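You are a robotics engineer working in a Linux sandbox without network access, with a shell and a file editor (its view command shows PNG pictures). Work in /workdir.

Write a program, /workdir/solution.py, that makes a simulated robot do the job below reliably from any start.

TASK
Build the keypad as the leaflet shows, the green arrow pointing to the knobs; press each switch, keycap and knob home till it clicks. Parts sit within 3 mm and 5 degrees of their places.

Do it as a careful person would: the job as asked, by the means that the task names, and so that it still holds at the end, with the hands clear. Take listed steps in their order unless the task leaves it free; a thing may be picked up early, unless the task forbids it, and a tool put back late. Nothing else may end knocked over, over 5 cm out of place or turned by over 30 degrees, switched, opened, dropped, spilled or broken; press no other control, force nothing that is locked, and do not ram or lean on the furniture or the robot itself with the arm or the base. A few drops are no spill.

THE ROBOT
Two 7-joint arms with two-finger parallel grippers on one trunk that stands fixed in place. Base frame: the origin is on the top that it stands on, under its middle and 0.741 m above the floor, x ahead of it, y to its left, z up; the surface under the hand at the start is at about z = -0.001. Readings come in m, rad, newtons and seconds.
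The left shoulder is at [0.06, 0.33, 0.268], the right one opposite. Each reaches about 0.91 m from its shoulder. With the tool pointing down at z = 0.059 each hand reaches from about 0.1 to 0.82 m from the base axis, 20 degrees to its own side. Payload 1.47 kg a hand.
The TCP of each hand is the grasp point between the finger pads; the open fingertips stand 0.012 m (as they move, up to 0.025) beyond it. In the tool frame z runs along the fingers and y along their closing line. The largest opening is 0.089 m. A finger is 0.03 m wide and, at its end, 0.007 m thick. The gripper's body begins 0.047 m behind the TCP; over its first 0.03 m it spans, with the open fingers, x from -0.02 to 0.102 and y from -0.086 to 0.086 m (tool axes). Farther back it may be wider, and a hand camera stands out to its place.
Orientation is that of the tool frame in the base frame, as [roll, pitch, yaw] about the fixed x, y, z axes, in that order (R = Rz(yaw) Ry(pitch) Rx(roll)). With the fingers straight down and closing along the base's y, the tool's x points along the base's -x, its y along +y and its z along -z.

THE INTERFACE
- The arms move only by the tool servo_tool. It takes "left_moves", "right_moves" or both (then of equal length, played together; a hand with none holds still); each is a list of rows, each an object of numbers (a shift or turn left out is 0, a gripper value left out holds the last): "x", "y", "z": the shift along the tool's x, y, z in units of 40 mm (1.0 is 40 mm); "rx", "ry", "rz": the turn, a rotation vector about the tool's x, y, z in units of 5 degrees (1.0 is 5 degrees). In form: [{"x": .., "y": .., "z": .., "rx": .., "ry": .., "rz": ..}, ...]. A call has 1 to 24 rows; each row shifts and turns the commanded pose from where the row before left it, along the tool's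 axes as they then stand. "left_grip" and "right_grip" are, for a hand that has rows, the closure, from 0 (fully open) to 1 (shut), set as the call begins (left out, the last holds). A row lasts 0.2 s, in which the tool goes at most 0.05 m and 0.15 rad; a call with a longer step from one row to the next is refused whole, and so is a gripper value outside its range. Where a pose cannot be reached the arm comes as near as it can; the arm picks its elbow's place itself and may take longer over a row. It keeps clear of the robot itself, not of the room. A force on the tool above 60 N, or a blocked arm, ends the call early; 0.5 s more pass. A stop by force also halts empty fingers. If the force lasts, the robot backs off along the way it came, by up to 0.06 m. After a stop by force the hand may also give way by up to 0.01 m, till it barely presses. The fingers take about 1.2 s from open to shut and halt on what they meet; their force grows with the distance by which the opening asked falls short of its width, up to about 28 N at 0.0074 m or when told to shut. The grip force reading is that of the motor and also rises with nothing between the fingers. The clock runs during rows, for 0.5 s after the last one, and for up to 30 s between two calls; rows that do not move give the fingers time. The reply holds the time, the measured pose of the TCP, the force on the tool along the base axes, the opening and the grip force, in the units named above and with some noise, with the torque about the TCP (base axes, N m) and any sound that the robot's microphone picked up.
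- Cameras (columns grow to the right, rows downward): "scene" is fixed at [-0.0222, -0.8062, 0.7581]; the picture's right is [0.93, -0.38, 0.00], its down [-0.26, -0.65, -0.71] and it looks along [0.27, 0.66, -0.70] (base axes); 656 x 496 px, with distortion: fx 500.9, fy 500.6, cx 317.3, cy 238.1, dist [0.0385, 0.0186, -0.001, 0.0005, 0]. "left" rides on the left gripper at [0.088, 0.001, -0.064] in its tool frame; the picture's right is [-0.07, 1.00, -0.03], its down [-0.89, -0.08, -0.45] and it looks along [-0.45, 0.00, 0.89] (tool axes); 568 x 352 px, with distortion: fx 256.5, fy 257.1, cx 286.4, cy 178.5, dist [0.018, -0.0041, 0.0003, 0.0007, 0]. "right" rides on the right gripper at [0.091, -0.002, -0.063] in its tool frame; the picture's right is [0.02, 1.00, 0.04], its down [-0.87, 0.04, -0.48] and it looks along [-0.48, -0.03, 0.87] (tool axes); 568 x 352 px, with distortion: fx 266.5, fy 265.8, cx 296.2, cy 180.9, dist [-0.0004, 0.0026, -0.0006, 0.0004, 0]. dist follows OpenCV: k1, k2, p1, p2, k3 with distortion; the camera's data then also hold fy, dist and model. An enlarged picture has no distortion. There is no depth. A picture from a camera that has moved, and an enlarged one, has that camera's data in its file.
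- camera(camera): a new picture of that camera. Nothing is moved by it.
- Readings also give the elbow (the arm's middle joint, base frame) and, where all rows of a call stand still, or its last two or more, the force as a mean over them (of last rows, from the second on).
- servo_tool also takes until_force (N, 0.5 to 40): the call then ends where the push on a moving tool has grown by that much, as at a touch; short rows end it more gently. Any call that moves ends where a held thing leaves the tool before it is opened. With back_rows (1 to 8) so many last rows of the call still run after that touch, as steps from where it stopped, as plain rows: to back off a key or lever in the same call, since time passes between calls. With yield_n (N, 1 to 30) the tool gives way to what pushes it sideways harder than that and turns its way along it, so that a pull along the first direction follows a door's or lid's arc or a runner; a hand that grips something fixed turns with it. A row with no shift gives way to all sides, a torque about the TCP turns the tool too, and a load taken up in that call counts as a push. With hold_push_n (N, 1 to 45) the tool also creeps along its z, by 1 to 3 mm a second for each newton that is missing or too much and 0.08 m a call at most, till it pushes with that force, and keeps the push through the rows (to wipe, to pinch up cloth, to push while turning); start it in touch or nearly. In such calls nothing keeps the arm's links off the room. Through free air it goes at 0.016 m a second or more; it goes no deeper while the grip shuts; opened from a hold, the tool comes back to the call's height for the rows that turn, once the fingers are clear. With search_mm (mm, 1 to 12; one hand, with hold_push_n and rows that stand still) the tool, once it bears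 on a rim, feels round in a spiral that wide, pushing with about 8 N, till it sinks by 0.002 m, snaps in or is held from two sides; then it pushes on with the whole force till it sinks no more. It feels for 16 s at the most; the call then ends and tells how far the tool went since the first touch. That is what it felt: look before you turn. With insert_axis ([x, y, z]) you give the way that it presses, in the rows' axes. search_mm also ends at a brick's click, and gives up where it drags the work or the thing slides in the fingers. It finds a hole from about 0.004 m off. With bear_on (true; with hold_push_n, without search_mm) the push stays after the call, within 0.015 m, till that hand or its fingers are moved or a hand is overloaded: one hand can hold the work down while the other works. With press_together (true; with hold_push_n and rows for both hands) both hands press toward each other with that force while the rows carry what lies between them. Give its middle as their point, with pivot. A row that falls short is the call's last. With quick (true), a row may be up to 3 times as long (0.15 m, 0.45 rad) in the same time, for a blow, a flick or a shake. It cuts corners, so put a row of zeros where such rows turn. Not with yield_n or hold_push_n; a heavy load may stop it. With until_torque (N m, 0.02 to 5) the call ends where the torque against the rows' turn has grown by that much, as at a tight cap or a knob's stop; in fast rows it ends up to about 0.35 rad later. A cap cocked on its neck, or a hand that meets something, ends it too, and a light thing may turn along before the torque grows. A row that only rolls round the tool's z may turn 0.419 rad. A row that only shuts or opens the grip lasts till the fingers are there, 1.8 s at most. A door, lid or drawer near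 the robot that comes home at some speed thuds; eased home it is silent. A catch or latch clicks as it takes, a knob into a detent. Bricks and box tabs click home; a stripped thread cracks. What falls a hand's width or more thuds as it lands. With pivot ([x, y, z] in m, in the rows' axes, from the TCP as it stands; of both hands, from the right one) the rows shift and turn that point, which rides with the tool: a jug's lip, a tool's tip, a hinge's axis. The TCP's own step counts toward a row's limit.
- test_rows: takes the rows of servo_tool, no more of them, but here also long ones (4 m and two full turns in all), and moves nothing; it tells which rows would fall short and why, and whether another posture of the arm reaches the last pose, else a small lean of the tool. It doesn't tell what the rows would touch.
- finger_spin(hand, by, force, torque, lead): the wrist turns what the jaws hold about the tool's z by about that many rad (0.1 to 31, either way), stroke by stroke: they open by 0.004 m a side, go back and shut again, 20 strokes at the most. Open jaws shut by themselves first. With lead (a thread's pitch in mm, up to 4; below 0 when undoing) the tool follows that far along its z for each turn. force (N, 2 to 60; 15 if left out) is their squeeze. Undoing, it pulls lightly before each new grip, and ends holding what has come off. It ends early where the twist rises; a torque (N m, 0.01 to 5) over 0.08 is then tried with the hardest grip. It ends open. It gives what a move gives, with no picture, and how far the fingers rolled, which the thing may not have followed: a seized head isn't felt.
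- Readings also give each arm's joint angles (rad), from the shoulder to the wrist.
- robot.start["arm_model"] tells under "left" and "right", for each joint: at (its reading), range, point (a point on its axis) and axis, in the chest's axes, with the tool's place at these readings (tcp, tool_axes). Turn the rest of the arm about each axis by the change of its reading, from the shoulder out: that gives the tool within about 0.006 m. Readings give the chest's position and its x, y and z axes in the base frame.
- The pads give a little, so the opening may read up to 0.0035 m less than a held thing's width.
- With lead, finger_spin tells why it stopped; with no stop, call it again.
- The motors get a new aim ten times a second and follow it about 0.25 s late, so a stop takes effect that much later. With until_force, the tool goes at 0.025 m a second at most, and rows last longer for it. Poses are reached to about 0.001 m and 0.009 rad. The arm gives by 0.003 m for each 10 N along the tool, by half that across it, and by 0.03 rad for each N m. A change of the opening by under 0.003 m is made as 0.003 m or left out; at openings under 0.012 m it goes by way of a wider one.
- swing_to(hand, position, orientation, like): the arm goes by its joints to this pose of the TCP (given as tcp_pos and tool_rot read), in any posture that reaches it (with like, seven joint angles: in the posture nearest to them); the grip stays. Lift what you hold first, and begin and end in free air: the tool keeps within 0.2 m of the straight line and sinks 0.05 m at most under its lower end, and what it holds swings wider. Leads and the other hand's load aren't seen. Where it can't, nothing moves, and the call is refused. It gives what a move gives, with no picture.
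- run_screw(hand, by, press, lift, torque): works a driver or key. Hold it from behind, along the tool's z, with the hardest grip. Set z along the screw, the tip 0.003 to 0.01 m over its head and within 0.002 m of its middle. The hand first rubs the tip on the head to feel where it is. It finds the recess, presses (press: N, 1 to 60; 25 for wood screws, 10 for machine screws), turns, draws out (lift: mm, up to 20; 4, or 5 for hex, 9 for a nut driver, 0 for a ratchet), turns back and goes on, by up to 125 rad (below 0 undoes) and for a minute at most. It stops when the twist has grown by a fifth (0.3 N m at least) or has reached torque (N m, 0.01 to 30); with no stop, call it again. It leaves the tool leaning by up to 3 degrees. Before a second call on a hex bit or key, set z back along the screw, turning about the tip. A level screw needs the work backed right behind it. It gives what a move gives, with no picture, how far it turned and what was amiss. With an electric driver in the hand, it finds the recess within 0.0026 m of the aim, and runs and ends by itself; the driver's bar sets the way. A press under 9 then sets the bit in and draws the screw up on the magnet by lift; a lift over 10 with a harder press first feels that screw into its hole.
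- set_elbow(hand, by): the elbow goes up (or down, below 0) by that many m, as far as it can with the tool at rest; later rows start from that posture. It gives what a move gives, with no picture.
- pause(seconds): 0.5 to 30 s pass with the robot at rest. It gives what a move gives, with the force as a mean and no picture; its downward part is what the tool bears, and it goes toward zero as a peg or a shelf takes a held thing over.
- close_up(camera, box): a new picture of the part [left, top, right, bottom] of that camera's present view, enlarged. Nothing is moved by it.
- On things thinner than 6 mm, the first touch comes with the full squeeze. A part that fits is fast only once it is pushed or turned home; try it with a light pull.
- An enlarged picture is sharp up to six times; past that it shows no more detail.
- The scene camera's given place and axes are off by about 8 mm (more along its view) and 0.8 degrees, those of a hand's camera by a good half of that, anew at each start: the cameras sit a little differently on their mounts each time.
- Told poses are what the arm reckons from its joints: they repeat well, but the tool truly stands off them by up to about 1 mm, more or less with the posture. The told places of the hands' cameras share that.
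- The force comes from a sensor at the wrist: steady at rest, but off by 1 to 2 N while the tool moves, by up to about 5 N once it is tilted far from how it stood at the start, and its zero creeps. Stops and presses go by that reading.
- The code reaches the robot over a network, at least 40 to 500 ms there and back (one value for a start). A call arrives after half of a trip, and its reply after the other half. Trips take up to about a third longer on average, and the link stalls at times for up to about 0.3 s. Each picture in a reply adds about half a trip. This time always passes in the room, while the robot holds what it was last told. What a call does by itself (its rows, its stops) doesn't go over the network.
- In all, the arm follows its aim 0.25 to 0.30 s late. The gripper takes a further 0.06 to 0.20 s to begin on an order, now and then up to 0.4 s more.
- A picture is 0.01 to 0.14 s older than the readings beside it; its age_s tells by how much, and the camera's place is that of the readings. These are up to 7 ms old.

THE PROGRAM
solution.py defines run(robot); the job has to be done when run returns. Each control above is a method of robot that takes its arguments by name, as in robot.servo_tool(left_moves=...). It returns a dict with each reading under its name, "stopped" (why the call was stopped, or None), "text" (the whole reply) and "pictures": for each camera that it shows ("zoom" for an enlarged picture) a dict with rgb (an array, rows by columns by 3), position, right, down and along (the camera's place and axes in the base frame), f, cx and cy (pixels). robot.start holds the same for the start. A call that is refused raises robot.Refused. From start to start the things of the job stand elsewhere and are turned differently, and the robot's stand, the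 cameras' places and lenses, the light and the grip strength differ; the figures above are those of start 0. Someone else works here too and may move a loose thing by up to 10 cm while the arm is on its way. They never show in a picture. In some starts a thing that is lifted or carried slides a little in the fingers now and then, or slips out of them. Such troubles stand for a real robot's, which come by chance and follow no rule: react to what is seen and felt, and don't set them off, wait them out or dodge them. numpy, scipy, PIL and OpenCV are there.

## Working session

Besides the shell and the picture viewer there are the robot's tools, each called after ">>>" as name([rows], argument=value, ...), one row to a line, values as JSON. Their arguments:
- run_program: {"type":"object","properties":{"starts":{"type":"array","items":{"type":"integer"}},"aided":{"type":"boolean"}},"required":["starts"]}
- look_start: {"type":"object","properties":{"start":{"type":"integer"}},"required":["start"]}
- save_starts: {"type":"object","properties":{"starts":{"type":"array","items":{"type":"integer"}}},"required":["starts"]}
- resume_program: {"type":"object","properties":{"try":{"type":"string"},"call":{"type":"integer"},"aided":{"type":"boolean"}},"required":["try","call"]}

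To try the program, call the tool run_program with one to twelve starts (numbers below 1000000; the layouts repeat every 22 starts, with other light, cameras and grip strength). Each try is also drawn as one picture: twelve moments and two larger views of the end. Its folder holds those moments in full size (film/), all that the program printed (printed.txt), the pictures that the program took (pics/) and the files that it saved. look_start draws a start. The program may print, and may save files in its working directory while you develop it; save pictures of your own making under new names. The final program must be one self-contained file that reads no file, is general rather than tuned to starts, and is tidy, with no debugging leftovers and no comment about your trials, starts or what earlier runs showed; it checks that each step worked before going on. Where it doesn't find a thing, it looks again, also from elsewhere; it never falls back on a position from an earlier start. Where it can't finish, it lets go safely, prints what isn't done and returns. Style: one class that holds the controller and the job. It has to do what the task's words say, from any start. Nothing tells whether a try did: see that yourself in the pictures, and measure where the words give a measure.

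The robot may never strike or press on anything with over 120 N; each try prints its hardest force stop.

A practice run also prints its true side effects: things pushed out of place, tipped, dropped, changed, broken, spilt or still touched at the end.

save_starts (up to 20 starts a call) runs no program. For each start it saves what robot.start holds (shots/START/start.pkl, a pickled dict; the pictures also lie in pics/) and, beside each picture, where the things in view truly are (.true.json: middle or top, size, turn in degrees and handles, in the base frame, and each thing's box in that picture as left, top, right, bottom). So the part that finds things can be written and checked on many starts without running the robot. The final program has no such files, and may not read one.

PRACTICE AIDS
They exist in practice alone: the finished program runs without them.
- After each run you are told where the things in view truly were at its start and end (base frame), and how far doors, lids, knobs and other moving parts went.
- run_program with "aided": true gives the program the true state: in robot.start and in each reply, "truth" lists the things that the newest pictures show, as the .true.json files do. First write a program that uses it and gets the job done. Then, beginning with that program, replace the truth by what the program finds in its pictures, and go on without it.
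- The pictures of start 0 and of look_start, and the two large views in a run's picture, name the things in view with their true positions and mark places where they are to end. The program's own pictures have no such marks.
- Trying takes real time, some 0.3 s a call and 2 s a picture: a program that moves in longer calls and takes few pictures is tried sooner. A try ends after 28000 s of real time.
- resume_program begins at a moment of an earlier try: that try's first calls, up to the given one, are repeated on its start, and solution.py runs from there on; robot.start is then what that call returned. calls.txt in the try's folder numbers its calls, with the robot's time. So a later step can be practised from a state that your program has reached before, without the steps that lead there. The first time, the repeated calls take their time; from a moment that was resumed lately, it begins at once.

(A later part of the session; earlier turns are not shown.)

```bash
cd /workdir; sed -n 1,330p src/g_job.py
```

```text
    # ------------------------------------------------------------ the case

    def plate_height(self):
        return self.table + CASE_HEIGHT * self.scale

    def case_block(self):
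        return body("case", self.case.place, self.case.axes, self.scale)

    def off_case(self, spots, margin):
        return (abs(on_body(self.case, spots)[:, :2]) > CASE_HALF + margin).any(1)

    def bodies_near(self, spot, radius):
        """The loose and the fitted parts round a spot."""
        return [thing for thing in self.parts + assembly(self.case, self.stacks)
                if thing.shape.solids and norm(thing.place - spot) < radius]

    def spot_case(self, view, span=8 * MM):
        """The case in this view, or None. It takes less to believe that it has stayed than that it has moved."""
        rough = view.camera not in self.calibrations
        if self.case:
            place = lifted(self.case.place, self.plate_height())
            guess = body("plate", place, turn("z", yaw_of(self.case)), self.scale)
            case = fit_case(view, guess, self.stacks, span, rough)
            if case.seen >= 3 and case.likeness > (0.45 if case_shift(guess, case) < 2 * MM else 0.6):
                self.case = case
                return case
        case = find_case(view, self.plate_height(), self.scale, self.stacks, rough)
        if case.likeness < 0.68 or case.seen < 5 or self.sight(view, in_room(case, lifted(SEATS, 0))).sum() < 3:
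            return None
        self.case = case
        return case

    def seek_case(self, first_views=()):
        views = itertools.chain(first_views, self.survey(focus=self.case and self.case.place), self.survey())
        if not any(self.spot_case(view) for view in views):
            raise LookupError("the case is nowhere to be seen")

    def confirm_case(self, hand):
        """Finds the case anew from where the hand is, and breaks off the step if it has moved."""
        before = self.case
        found = self.spot_case(self.look_past(hand))
        if not found or case_shift(before, found) > 12 * MM:
            self.rise(hand)
            if not found:
                self.seek_case()
            raise RuntimeError("the case has moved")

    def sight_case(self, hand):
        """Looks at the empty sockets from all the sides that the hand can reach, high and low by turns."""
        sightings = []
        bearing = np.arctan2(*(self.case.place - SHOULDER[hand])[1::-1])
        rolls = np.radians([-150, -90, -30, 30, 90, 150]) * (-1 if wrap(self.pose(hand)[3] - bearing) > 0 else 1)
        for yaw in bearing + rolls:
            height, back = ((0.075, 0.03), (0.14, 0.0))[len(sightings) % 3 == 1]
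            middle = in_room(self.case, lifted(SOCKETS.mean(0), 0)) - back * heading(yaw)
            poses = np.array([pose_at(middle + side * heading(yaw + np.pi / 2), self.table + height + lift, yaw)
                              for lift in (0, 0.05) for side in (0, -0.04, 0.04)])
            if not self.travel(hand, poses[np.argmin(self.pose_costs(hand, poses) + 0.1 * np.arange(6))], opening=0.0):
                continue
            view, before = self.look(hand), self.case
            case = self.spot_case(view, 20 * MM)
            if not case:
                self.seek_case()
            if not case or sightings and norm((case.place - before.place)[:2]) > 30 * MM:
                raise RuntimeError("the case is not where it was")
            holes = [seated(case, seat, "hole") for seat in range(len(SOCKETS))]
            sightings.append((case, match_edges(view, holes, 0.7 * MM, 1.5 * MM)))
        if not sightings:
            self.seek_case()
        if len(sightings) < 3:
            raise RuntimeError(f"the {hand} hand can't get round the case")
        return sightings

    def touch_plate(self, hand):
        """The height at which the hand's shut fingers meet the plate, or else the one that the other hand has felt."""
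        case = self.case
        spots = list(itertools.product((0.035, 0.0, -0.05), np.arange(8) * np.pi / 4))
        poses = np.array([pose_at(in_room(case, (x, 0, 0)), case.place[2], yaw_of(case) + yaw) for x, yaw in spots])
        near_sockets = np.array([abs(np.sin(yaw)) * (x < 0.03) for x, yaw in spots])
        for pose in self.best_first(hand, poses, near_sockets)[:8]:
            if self.travel(hand, self.above(pose), pose, opening=0.0):
                self.confirm_case(hand)
                self.move(hand, raised(pose, 0.02))
                if not self.feel(hand, raised(pose, -0.016), slow=0.036, pace=0.8 * MM):
                    raise RuntimeError(f"the {hand} hand did not touch the plate")
                height = self.pose(hand)[2]
                self.rise(hand)
                self.confirm_case(hand)
                return height
        if not self.calibrations:
            raise RuntimeError(f"the {hand} hand can't reach the plate")
        return self.plate_height()

    def calibrate(self, hand):
        """Measures the hand's camera, the size of the keypad and the table's height on the empty case."""
        sightings = self.sight_case(hand)
        mount, case, disagreement = fit_mount(sightings)
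        if disagreement > 0.6 * MM:
            raise RuntimeError("the views of the case disagree")
        self.mount[hand], self.case = mount, case
        height = self.touch_plate(hand)
        self.calibrations[hand] = Item(sightings=sightings, height=height, scale=case.scale)
        self.scale = np.mean([one.scale for one in self.calibrations.values()])
        self.table = np.mean([one.height for one in self.calibrations.values()]) - CASE_HEIGHT * self.scale
        for camera, one in self.calibrations.items():
            self.mount[camera], self.case, _ = fit_mount(one.sightings, one.height, self.scale)

    # ------------------------------------------------------------ the loose parts

    def missing(self):
        """The kinds of the parts that are neither fitted nor known to lie somewhere."""
        known = [part.kind for part in self.parts + list(filter(None, self.held.values()))]
        return Counter(NEEDED) - Counter(known + [kind for stack in self.stacks for kind in stack])

    def spots_on_table(self, view):
        """Pairs of (place, how far off it may be) where the view shows something small on the table."""
        spots = small_things(view, self.table + 8 * MM)
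        if self.trace is None:
            beside = self.off_case(spots, 8 * MM) & ~hidden(view.position, spots, [self.case_block()])
            apart = 20 * MM
        else:
            beside, apart = self.off_case(spots, -5 * MM), 6 * MM
        for spot in spots[beside]:
            if all(norm(spot - middle_of(part)) > apart for part in self.parts):
                yield lifted(spot, self.table), 18 * MM

    def spots_on_case(self):
        """Pairs of (place, how far off it may be) that cover where a part may have fallen on the case."""
        for seat, stack in enumerate(self.stacks):
            fitting = {"hole": ["switch"], "shaft": ["knob"], "switch": COLOURS}.get(stack[-1], [])
            for kind in set(fitting) & set(self.missing()):
                home = seated(self.case, seat, kind).place
                if norm((home - self.trace)[:2]) < 0.04:
                    yield home + MM * UP, 2 * MM
        for tile in itertools.product((-0.052, 0, 0.052), (-0.024, 0.024), [0]):
            yield in_room(self.case, tile), 28 * MM

    def part_at(self, view, spot, span):
        """The missing part that an enlarged view shows near a spot, or None.

        It takes more to believe in a fallen part, or in one where the fingers have reached in vain.
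        """
        known = self.bodies_near(spot, span + 0.04)
        on_table = spot[2] < self.table + MM
        view.blinds = view.told.blinds + known + ([moved(self.case_block(), -0.2 * MM * UP)] if on_table else [])
        part = identify(view, self.missing(), spot, self.scale, span)
        if on_table and self.trace is not None:
            ray = view.position - spot - 8 * MM * UP
            on_tray = identify(view, self.missing(), spot + ray / ray[2] * TRAY_HEIGHT * self.scale, self.scale, span)
            if on_tray.likeness > part.likeness + (0.15 if on_tray.tip and not part.tip else 0.05):
                part = on_tray
        apart = all(norm(middle_of(part) - middle_of(thing)) > 9 * MM or thing.kind == "shaft" for thing in known)
        doubts = bool(part.tip) + min(count_near(self.letdowns, foot_of(part)), 3) - self.vain_searches
        believed = part.likeness > 0.64 + 0.05 * max(doubts, 0) and share_shown(view, part) > 0.6
        return part if believed and apart else None

    def take_stock(self, view, spots, dismissed):
        """Adds the parts that the view shows at these spots. Spots that show none are added to dismissed."""
        zoom = None
        for spot, span in spots:
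            middle = spot + 8 * MM * UP
            if not self.missing() or not self.sight(view, middle[None])[0] or count_near(dismissed, spot) > 2:
                continue
            if not zoom or not in_picture(zoom, project(zoom, middle + lifted(SQUARE, 0) * max(span, 18 * MM))).all():
                zoom = self.look(view.camera, middle, span + 0.018)
            part = self.part_at(zoom, spot, span)
            if part:
                self.parts.append(part)
            else:
                dismissed.append(spot)

    def note_bare_spots(self, view):
        """Keeps in mind where, among the parts, the view shows room to put one down."""
        spots = lifted([thing.place + 0.05 * heading(angle) for thing in self.parts + [self.case]
                        for angle in self.random.uniform(0, 2 * np.pi, 4)], self.table)
        spots = spots[self.sight(view, spots)]
        if len(spots):
            self.bare_spots += list(spots[is_bare(view, spots)])

    def seek_parts(self):
        """Looks for the missing parts, first of all near the trace: the place where one was last known to be."""
        views = self.survey(self.calibrations, self.trace)
        if self.trace is not None:
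            nearest = min(self.calibrations, key=lambda hand: norm(self.pose(hand)[:3] - self.trace))
            views = itertools.chain([self.look(nearest)], views)
        dismissed = []
        for view in views:
            self.take_stock(view, self.spots_on_table(view), dismissed)
            if self.trace is not None:
                self.take_stock(view, self.spots_on_case(), dismissed)
            self.note_bare_spots(view)
            if not self.missing():
                self.trace = None
                return
        self.vain_searches += 1
        if self.vain_searches > 2:
            raise LookupError("nowhere to be seen: " + ", ".join(self.missing().elements()))

    # ------------------------------------------------------------ choosing how to hold a part

    def opening_for(self, kind, margin):
        return GRIP_WIDTH[kind] * self.scale + 2 * margin

    def crowding(self, poses, part, things):
        """A cost for each pose at which the fingers come near one of these bodies, open or on the part."""
        things = [thing for thing in things if thing is not part]
        wide, close = (finger_room(poses, self.opening_for(part.kind, margin), things) for margin in (4 * MM, -MM))
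        return np.where(wide < 0, np.inf, np.maximum(3 * MM - wide, 0) / MM) + 3 * (close < 0)

    def grasps(self, part):
        """Poses at which the fingers can take a standing part, each with a cost for being tilted or off its middle."""
        for yaw in np.arange(0, 6.2, max(symmetry(part.kind, 180), np.pi / 8)):
            for tilt, ahead, cost in GRASPS:
                # A fingertip whose lower corner lies beside the part can reach farther down.
                slope = np.radians(abs(tilt))
                beside = max(FINGER_HALF * np.cos(slope) - (np.sign(tilt) * ahead + 7) * MM, 0)
                height = max(GRIP_HEIGHT[part.kind] * self.scale - beside * np.tan(slope), 1.5 * MM)
                yield low_pose(part.place + height * UP, yaw_of(part) + yaw, tilt, ahead), cost

    @staticmethod
    def righting_grasps(part):
        """Poses at which the fingers can take a fallen part, with their costs.

        A tilted hand can right it; a straight one can only carry it to where there is more room.
        """
        for quarter in range(4):
            ways = [(0, 0, 5.0), (0, 7, 6.0), (0, -7, 6.0)]
            if quarter == 0 or part.tip == 180:
                ways += [(-25, 0, 0.0), (-14, 0, 0.8), (-25, -6, 1.5)]
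            if quarter == 2 or part.tip == 180:
                ways += [(55, 10, 2.0)]
            for tilt, ahead, cost in ways:
                yield low_pose(foot_of(part) + 1.5 * MM * UP, yaw_of(part) + quarter * np.pi / 2, tilt, ahead), cost

    @staticmethod
    def gripped(part, tcp, axes):
        """How a part sits in the tool once the fingers have centred and squared it.

        A fallen part is reckoned to be tipped by just as much as this grasp can make good.
        """
        yaw, tilt = pose_of(tcp, axes)[3:]
        spin = turn("z", wrap(yaw - yaw_of(part), np.pi / 2))
        if part.tip:
            spin = turn("z", yaw) @ turn("y", -np.sign(round(tilt, 1)) * RIGHTING) @ part.axes.T
        middle = middle_of(part)
        return held_by(moved(part, axes[:, 1] * ((tcp - middle) @ axes[:, 1]), spin, middle), tcp, axes)

    def seat_poses(self, held, seat):
        """The poses that bring a held part home at a seat, each with a cost for the room that the fingers have."""
        home = seated(self.case, seat, held.kind)
        turns = np.arange(0, 6.2, max(symmetry(held.kind), np.pi / 6))
        poses = poses_for(held, home.place, yaw_of(home) + turns)
        neighbours = [seated(self.case, k, stack[-1]) for k, stack in enumerate(self.stacks) if k != seat]
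        return poses, np.where(abs(poses[:, 4]) < MOST_TILT, self.crowding(poses, held, neighbours), np.inf)

    def pick_options(self, parts, seat=None):
        """Triples of (hand, part, grasp), best first. It counts against a grasp if it won't do at the seat."""
        options = []
        for part in parts:
            poses, costs = map(np.array, zip(*(self.righting_grasps if part.tip else self.grasps)(part)))
            costs += self.crowding(poses, part, self.bodies_near(part.place, 0.07) + [self.case_block()])
            costs += np.minimum(0.08 * snagged(poses, self.opening_for(part.kind, 4 * MM), self.snags), 8)
            ends = [self.seat_poses(self.gripped(part, *frame), seat)
                    for frame in zip(*tool_frames(poses)) if seat is not None]
            for hand in self.calibrations:
                total = costs + self.effort(hand, poses)
                if ends:
                    seat_poses, seat_costs = map(np.concatenate, zip(*ends))
                    at_seat = (self.pose_costs(hand, seat_poses) + seat_costs).reshape(len(poses), -1).min(1)
                    total += np.minimum(at_seat, 2.5) + 2 * self.failed_seats[hand, seat]
                options += [(cost, hand, part, pose) for cost, pose in zip(total, poses) if np.isfinite(cost)]
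        return [option[1:] for option in sorted(options, key=lambda option: option[0])]

    # ------------------------------------------------------------ picking and putting down

    def fetch(self, parts, seat=None):
        """Picks up one of these parts. Returns the hand that holds it.

        A part that no grasp suits, or beside which the fingers keep meeting something, is first drawn into the open.
        """
        free = [part for part in parts if count_near(self.blockages, foot_of(part)) % 4 < 3]
        for hand, part, pose in self.pick_options(free, seat)[:12]:
            if self.travel(hand, self.above(pose), pose, opening=self.opening_for(part.kind, 4 * MM)):
                self.pick(hand, part, pose)
                return hand
        self.drag_clear(parts[0])
        raise RuntimeError(f"the {parts[0].kind} was hemmed in")

    def hover_at_best(self, poses, costs, *sequels):
        """Takes the better placed hand, shut, to above the best of these poses. Returns it and the pose's index.

        Each sequel lists, for every pose, one more that has to be in reach after it.
        """
        totals = {(hand, k): total for hand in self.calibrations
                  for k, total in enumerate(self.effort(hand, poses) + costs) if np.isfinite(total)}
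        for hand, k in sorted(totals, key=totals.get)[:10]:
            if self.travel(hand, self.above(poses[k]), poses[k], *(sequel[k] for sequel in sequels), opening=0.0):
                return hand, k
        raise RuntimeError("a part is out of reach")

    def drag_clear(self, part):
        """Draws a part out into the open with the shut fingers resting on its top."""
        others = [thing for thing in self.bodies_near(part.place, 0.1) + [self.case_block()] if thing is not part]
        poses, pulls, costs = [], [], []
        for way in np.arange(16) * np.pi / 8:
            track = middle_of(part) + np.linspace(0.005, 0.03, 4)[:, None] * heading(way)
            room = np.min([gaps_to(others, track), cdist(track, self.snags).min(1, initial=1.0),
                           leaflet_gap(self.leaflet, track) / 2, rods_gap(track) / 3], axis=0)
            for yaw, tilt in itertools.product(way + np.arange(4) * np.pi / 2, (15, -15, -32, 50)):
                poses.append(low_pose(crest_of(part), yaw, tilt, np.sign(tilt) * 15 * np.cos(np.radians(tilt))))
                pulls.append((*0.03 * heading(way), 0, 0))
                costs.append(150 * np.maximum(0.04 - room, 0).mean())
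        poses = np.array(poses)
        costs += 5.0 * (finger_room(poses, 0.0, others) < 0) + 2 * abs(poses[:, 4])
        ends = poses + pulls
        self.lose_track(part)
        self.letdowns.append(foot_of(part))
        self.blockages.append(foot_of(part))
        hand, k = self.hover_at_best(poses, costs, ends, [self.above(end) for end in ends])
        self.parts = [known for known in self.parts if norm(known.place - part.place) > 0.035]
        if self.feel(hand, raised(poses[k], -4 * MM), slow=9 * MM):
            pressing = raised(self.pose(hand), -1.5 * MM)
            self.move(hand, pressing, pressing + pulls[k], step=4 * MM)

    def lose_track(self, part):
        self.parts = [known for known in self.parts if known is not part]
        self.trace = part.place

    def pick(self, hand, part, pose):
```

```bash
cd /workdir; sed -n 331,660p src/g_job.py
```

```text
        """Takes the part, over which the hand hovers, with the fingertips at this pose."""
        view = self.look(hand, middle_of(part), 0.022)
        seen = identify(view, [part.kind], foot_of(part), self.scale, 8 * MM, GLARE)
        twist = wrap(yaw_of(seen) - yaw_of(part), symmetry(part.kind, part.tip))
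        self.lose_track(part)
        changed = abs(seen.tip - part.tip) > 30 or abs(twist) > np.radians(30)
        if seen.likeness < 0.75:
            self.letdowns.append(foot_of(part))
        elif changed:
            self.parts.append(seen)
        if seen.likeness < 0.55 or changed:
            raise RuntimeError(f"the {part.kind} does not lie as it was seen")
        pose = pose + (*(foot_of(seen) - foot_of(part)), twist, 0)
        self.failed_poses[hand].append(pose)
        touched = self.feel(hand, pose, slow=3 * MM)
        if self.pose(hand)[2] < pose[2] + 2.5 * MM:
            pose[2] = self.pose(hand)[2] + MM if touched else pose[2]
            self.settle(hand, pose, (1.5 * MM, 1.5 * MM, 0.6 * MM))
            self.set_opening(hand, 0.0)
            if abs(self.gap(hand) - self.opening_for(part.kind, 0)) < (6 * MM if part.tip else 2.5 * MM):
                self.held[hand] = self.gripped(seen, *self.frame(hand))
                self.trace, self.vain_searches = None, 0
                self.failed_poses[hand].pop()
                self.bare_spots.append(seen.place)
                return self.rise(hand)
            self.letdowns.append(foot_of(part))
            self.set_opening(hand, max(self.opening_for(part.kind, 4 * MM), self.gap(hand) + 5 * MM))
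        else:
            self.blockages.append(foot_of(part))
            view.blinds = view.blinds + [seen]
            self.snags = np.vstack([self.snags, edges_near(view, lifted(pose, lowest_of(self.pose(hand))))])
        raise RuntimeError(f"the {part.kind} could not be taken where it was seen")

    def carried(self, hand):
        tcp, axes = self.frame(hand)
        return moved(self.held[hand], tcp, axes, np.zeros(3))

    def look_past(self, hand):
        """A view of the room in which the held part counts as a blind."""
        view = self.look(hand)
        if self.held[hand]:
            view.blinds = view.blinds + [self.carried(hand)]
        return view

    def check_hold(self, hand):
        """Looks how the part sits in the fingers. Returns whether it was made out."""
        part = self.carried(hand)
        view = self.look(hand, middle_of(part), 0.02)
        seen = find_held(view, part, self.frame(hand)[1])
        if seen.likeness < 0.5:
            return False
        if seen.axes[:, 2] @ part.axes[:, 2] > np.cos(np.radians(3)):
            # The picture tells a small change of range or pitch less surely than the grasp did.
            slide, ray = middle_of(seen) - middle_of(part), unit(middle_of(part) - view.position)
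            doubt = 0.75 if norm(np.cross(slide, ray)) < 1.2 * MM else 0.0
            seen = moved(part, slide - doubt * ray * (slide @ ray))
        self.held[hand] = held_by(seen, *self.frame(hand))
        return True

    def let_go(self, hand):
        self.held[hand] = None
        self.set_opening(hand, self.gap(hand) + 6 * MM)
        self.rise(hand)

    def put_down(self, hand):
        """Stands the held part on a bare spot where it is easy to take again, square to the case if it can."""
        held = self.held[hand]
        spots = lifted(self.bare_spots[-300:], self.table)
        free = self.off_case(spots, 0.04)
        for part in self.parts:
            free &= norm(spots - part.place) > 0.042
        turns = np.tile(np.arange(4) * np.pi / 2, len(spots))
        poses = poses_for(held, np.repeat(spots, 4, 0), yaw_of(self.case) + turns)
        poses[:, 2] = np.maximum(poses[:, 2], self.table + FINGER_HALF * abs(np.sin(poses[:, 4])))
        handy = sum(np.minimum(self.pose_costs(one, poses * (1, 1, 1, 1, 0)), 1).reshape(-1, 4).mean(1)
                    for one in self.calibrations)
        for pose in self.best_first(hand, poses, np.repeat(np.where(free, handy, np.inf), 4) + 0.5 * (turns > 0))[:10]:
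            lookout = self.above(np.r_[pose[:4], min(pose[4], np.radians(20))])
            if not self.travel(hand, lookout, self.above(pose), pose):
                continue
            if is_bare(self.look_past(hand), lifted(pose, self.table)[None])[0]:
                self.move(hand, self.above(pose))
                self.feel(hand, raised(pose, -8 * MM), slow=16 * MM)
                if self.pose(hand)[2] < pose[2] + 8 * MM:
                    self.shift(hand, MM * UP)
                    self.trace = pose[:3]
                    return self.let_go(hand)
                self.rise(hand)
            self.failed_poses[hand].append(pose)
        raise RuntimeError(f"there is no room to put the {held.kind} down")

    # ------------------------------------------------------------ fitting

    def line_up(self, hand, seat):
        """Brings the held part to just above its seat, by sight of both. Returns whether it got there."""
        for _ in range(4):
            if not self.check_hold(hand):
                return False
            self.confirm_case(hand)
            poses, _ = self.seat_poses(self.held[hand], seat)
            home = poses[np.argmin(abs(wrap(poses[:, 3] - self.pose(hand)[3])))]
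            if abs(home[4] - self.pose(hand)[4]) > np.radians(12):
                return False
            entry = top_of(seated(self.case, seat, self.stacks[seat][-1]))
            ready = raised(home, (entry - seated(self.case, seat, self.held[hand].kind).place)[2] + 2.5 * MM)
            if norm(ready[:3] - self.pose(hand)[:3]) < 2.5 * MM:
                self.settle(hand, ready, (0.45 * MM, 0.45 * MM, 2 * MM))
                return True
            self.feel(hand, ready, slow=3 * MM)
        return False

    def press(self, hand, most):
        """Pushes down harder step by step till something clicks, the hand slips or the push is at its most.

        Then eases off. Returns the last push.
        """
        clicks, unloaded, height = self.clicks, self.force(hand), self.pose(hand)[2]
        # An arm that pushes down spreads away from its shoulder, which would drag the case along.
        lean = 0.2 * unit(lifted(SHOULDER[hand] - self.pose(hand)[:3], 0))
        load, pushed = np.zeros(3), np.zeros(3)
        for _ in range(10):
            if self.clicks > clicks or load[2] > most or self.pose(hand)[2] < height - 2.5 * MM:
                break
            step = MM * (lean - UP) + lifted(load * ARM_GIVE, 0) / 2
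            self.shift(hand, step, 3)
            load, pushed = self.force(hand) - unloaded, pushed + 3 * step
        if norm(load) > 5:
            self.shift(hand, lifted(-pushed, min(-pushed[2], load[2] * ARM_GIVE[2])))
        return load[2]

    def way_to_go(self, hand, seat):
        """How far the held part is above its home."""
        part = self.carried(hand)
        return (part.place - seated(self.case, seat, part.kind).place)[2]

    def push_home(self, hand, seat):
        """Sinks the lined-up part, feels for the way in if need be, and presses it. Returns whether it went in."""
        clicks, unloaded = self.clicks, self.force(hand)
        self.shift(hand, -2 * MM * UP, int(self.way_to_go(hand, seat) / (2 * MM)) + 3, until_force=4.0)
        if self.clicks == clicks and self.way_to_go(hand, seat) > ENTERED:
            self.servo(hand, [{}] * 6, hold_push_n=12, search_mm=2, insert_axis=(-UP @ self.frame(hand)[1]).tolist())
            self.shift(hand, (self.force(hand) - unloaded) * ARM_GIVE)
        way_to_go = self.way_to_go(hand, seat)
        if self.clicks == clicks and way_to_go < ENTERED + 2 * MM:
            self.press(hand, 18)
        return self.clicks > clicks or way_to_go < ENTERED

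    def draw_out(self, hand, ready, unloaded):
        """Lifts a part that didn't go in to the ready pose, rocking it if it is jammed. Returns whether it came free.

        A part that would take the case along is set back, to be pressed from above.
        """
        jammed = self.pose(hand)
        for sway in np.radians([0, 2, 4, 6]):
            rocking = [ready + (0, 0, 3 * MM, *sway * corner) for corner in SQUARE if sway]
            self.move(hand, *rocking, ready, step=3 * MM)
            if self.force(hand)[2] > unloaded[2] - 1.5:
                return True
        self.move(hand, jammed, step=3 * MM)
        return False

    def insert(self, hand, seat):
        """Carries the held part to its seat and sets it in. Returns whether it went in."""
        poses, crowding = self.seat_poses(self.held[hand], seat)
        if not any(self.travel(hand, self.above(pose), pose) for pose in self.best_first(hand, poses, crowding)[:3]):
            return False
        for _ in range(3):
            if not self.line_up(hand, seat):
                break
            ready, unloaded = self.pose(hand), self.force(hand)
            if self.push_home(hand, seat):
                return True
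            if not self.draw_out(hand, np.r_[self.pose(hand)[:2], ready[2:]], unloaded):
                return True
        self.rise(hand)
        return False

    def sits_in(self, part, seat):
        """Whether a loose part stands in this seat the right way round, so that a press would send it home."""
        home = seated(self.case, seat, part.kind)
        twist = wrap(yaw_of(part) - yaw_of(home), symmetry(part.kind))
        return (norm(part.place - home.place) < 3 * MM and part.axes[2, 2] > np.cos(np.radians(10))
                and abs(twist) < np.radians(8))

    def press_top(self, part, seat):
        """Presses with shut fingers on a part that stands in its seat, till it clicks."""
        top = top_of(part)
        poses = np.array([low_pose(top, yaw, tilt, np.sign(tilt) * 14)
                          for yaw in yaw_of(self.case) + np.arange(8) * np.pi / 4 for tilt in (0, 20, -20)])
        hand, k = self.hover_at_best(poses, 4 * abs(poses[:, 4]))
        self.lose_track(part)
        self.confirm_case(hand)
        home = seated(self.case, seat, part.kind)
        view = self.look(hand, middle_of(home), 0.022)
        seen = find_part(view, part.kind, home.place + MM * UP, self.scale, 4 * MM, GLARE)
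        if seen.likeness < 0.55 or not self.sits_in(seen, seat):
            raise RuntimeError(f"the {part.kind} does not stand in its seat")
        pose = poses[k] + (*(top_of(home) - top), 0, 0)
        clicks = self.clicks
        touched = self.feel(hand, raised(pose, -4 * MM), slow=9 * MM)
        proud = self.pose(hand)[2] - pose[2] if touched else np.inf
        push = self.press(hand, 46) if self.clicks == clicks and proud < 4 * MM else 0.0
        self.rise(hand)
        # A part that is down and bears the hardest push has clicked before.
        if self.clicks == clicks and (push < 35 or proud > 1.2 * MM):
            raise RuntimeError(f"the {part.kind} did not click")
        self.trace = None

    def busy_hand(self):
        return next((hand for hand in HANDS if self.held[hand]), None)

    def candidates(self, kind):
        """The loose parts of a kind. One that has fallen on the case is taken first."""
        parts = [part for part in self.parts if part.kind == kind]
        return [part for part in parts if part.place[2] > self.table + 0.01] or parts

    def tidy_up(self):
        """Finds the parts whose places aren't known and stands up those that have fallen over."""
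        for _ in range(6):
            hand = self.busy_hand()
            if hand and not self.held[hand].tip:
                return
            if not hand:
                while self.missing():
                    self.seek_parts()
                fallen = [part for part in self.parts if part.tip]
                if not fallen:
                    return
                hand = self.fetch(fallen)
            self.put_down(hand)
        raise RuntimeError("a part will not stand up")

    def fit(self, seat, kind):
        """Gets a part of this kind into the seat and presses it till it clicks."""
        self.tidy_up()
        standing = next((part for part in self.parts if part.kind == kind and self.sits_in(part, seat)), None)
        if not standing:
            hand = self.busy_hand() or self.fetch(self.candidates(kind), seat)
            clicks = self.clicks
            if not self.insert(hand, seat):
                self.failed_seats[hand, seat] += 1
                self.put_down(hand)
                raise RuntimeError(f"the {kind} did not go in")
            if self.clicks == clicks:
                standing = seated(self.case, seat, kind)
                self.parts.append(standing)
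            else:
                self.stacks[seat].append(kind)
            self.let_go(hand)
        if standing:
            self.press_top(standing, seat)
            self.stacks[seat].append(kind)

    # ------------------------------------------------------------ the job

    def persist(self, step, *arguments, tries=16):
        """Tries a step till it works, each time with the hands up from the work."""
        for remaining in reversed(range(tries)):
            try:
                for hand in HANDS:
                    self.get_clear(hand)
                return step(*arguments)
            except (RuntimeError, self.robot.Refused):
                if not remaining:
                    raise

    def steps(self):
        """Pairs of (seat, kind of part) in the leaflet's order."""
        return [*enumerate(["switch"] * len(SOCKETS)), *enumerate(self.colours or ["keycap"] * len(SOCKETS)),
                *enumerate(["knob"] * len(SHAFTS), len(SOCKETS))]

    def build(self):
        self.read_leaflet()
        self.persist(self.seek_case, [self.first_views[hand] for hand in HANDS], tries=3)
        for hand in sorted(HANDS, key=lambda hand: norm(SHOULDER[hand] - self.case.place)) * 4:
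            if hand not in self.calibrations:
                with contextlib.suppress(RuntimeError, self.robot.Refused):
                    self.persist(self.calibrate, hand, tries=1)
        if not self.calibrations:
            raise RuntimeError("neither hand could measure the case")
        for seat, kind in self.steps():
            self.persist(lambda: kind in self.stacks[seat] or self.fit(seat, kind))

    def inspect(self):
        """Looks at the finished keypad till each cap and knob has been seen in its seat, the right way round."""
        doubtful = {seat: stack[-1] for seat, stack in enumerate(self.stacks)}
        for view in itertools.islice(self.survey(self.calibrations, self.case.place), 3):
            for seat, kind in list(doubtful.items()) if self.spot_case(view) else []:
                home = seated(self.case, seat, kind)
                seen = find_part(self.look(view.camera, middle_of(home)), kind, home.place, self.scale, 3 * MM, GLARE)
                if seen.likeness > 0.5 and self.sits_in(seen, seat):
                    del doubtful[seat]
            if not doubtful:
                return
        raise RuntimeError("not seen in their seats: " + ", ".join(doubtful.values()))

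    def withdraw(self, hand):
        """Sets down what the hand still holds and lifts it clear of the work."""
        with contextlib.suppress(RuntimeError, self.robot.Refused):
            if self.held[hand]:
                self.persist(self.put_down, hand, tries=1)
        with contextlib.suppress(RuntimeError, self.robot.Refused):
            if self.held[hand]:
                self.feel(hand, raised(self.pose(hand), self.table - self.pose(hand)[2]), slow=0.08)
                self.let_go(hand)
            self.get_clear(hand)
            if self.walls and self.pose(hand)[2] < self.table + 0.15:
                self.travel(hand, pose_at(self.pose(hand), self.table + 0.18, self.pose(hand)[3]))

    def work(self):
        try:
            self.build()
            self.persist(self.inspect, tries=2)
        except (RuntimeError, LookupError, self.robot.Refused) as trouble:
            undone = [f"{kind} in seat {seat + 1}" for seat, kind in self.steps() if kind not in self.stacks[seat]]
            print(f"Stopped: {trouble}. Not fitted: {', '.join(undone) or 'nothing'}.")
        else:
            print("The keypad is built.")
        for hand in HANDS:
            self.withdraw(hand)


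def run(robot):
    KeypadJob(robot).work()
```

```bash
cd /workdir; cat dev/b.sh; dev/b.sh full; wc -l solution.py; cat dev/sum.py
```

```text
#!/bin/bash
cd /workdir && cat src/*.py dev/spy.py dev/${1:-full}.py > solution.py && python -c "import ast;ast.parse(open('solution.py').read())" && date
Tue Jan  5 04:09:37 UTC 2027
2056 solution.py
import sys,glob,re,itertools
for d in sorted(glob.glob('/workdir/runs/%s*'%sys.argv[1])):
    L=[l.split('|')[0].rstrip() for l in open(d+'/log.txt')]; c=lambda k:sum(k in l for l in L)
    print('==',d.split('/')[-1],'DONE' if 'DONE' in L else 'FAIL '+[l for l in L if l][-1][:90],'clicks',c('snap'),'search',c('SANK')+c('SEARCHED'),'top',c('PRESS TOP'),'tilted',sum(bool(re.search(r'PRESS True . \w+ t-?\d\d',l)) for l in L),'unreach',c('travel FAILED'),'thud',c('thud'))
    out=[]; n=0
    for l in L:
        m=re.match(r'\d+',l); n=m.group() if m else n
        if re.search('SETBACK|PRESS False|REFUSED|passed its limit|stopped in|out of reach|thud|SWERVE|DRAG|leant',l) and 'SETBACK travel' not in l and 'ELBOW' not in l:
            l=re.sub(r'\(the readings are.*|the force on the tool passed its|SETBACK \w+ |  # push_home |F [-\d. ]+(?=g)|; the commanded.*','',l); out.append((re.sub(r'^\d+ ','',l)[:170],n))
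    for k,g in list(itertools.groupby(out,key=lambda o:o[0]))and itertools.islice(itertools.groupby(out,key=lambda o:o[0]),int(sys.argv[2]) if len(sys.argv)>2 else 12): print('  ',','.join(str(x[1]) for x in g),k)
```

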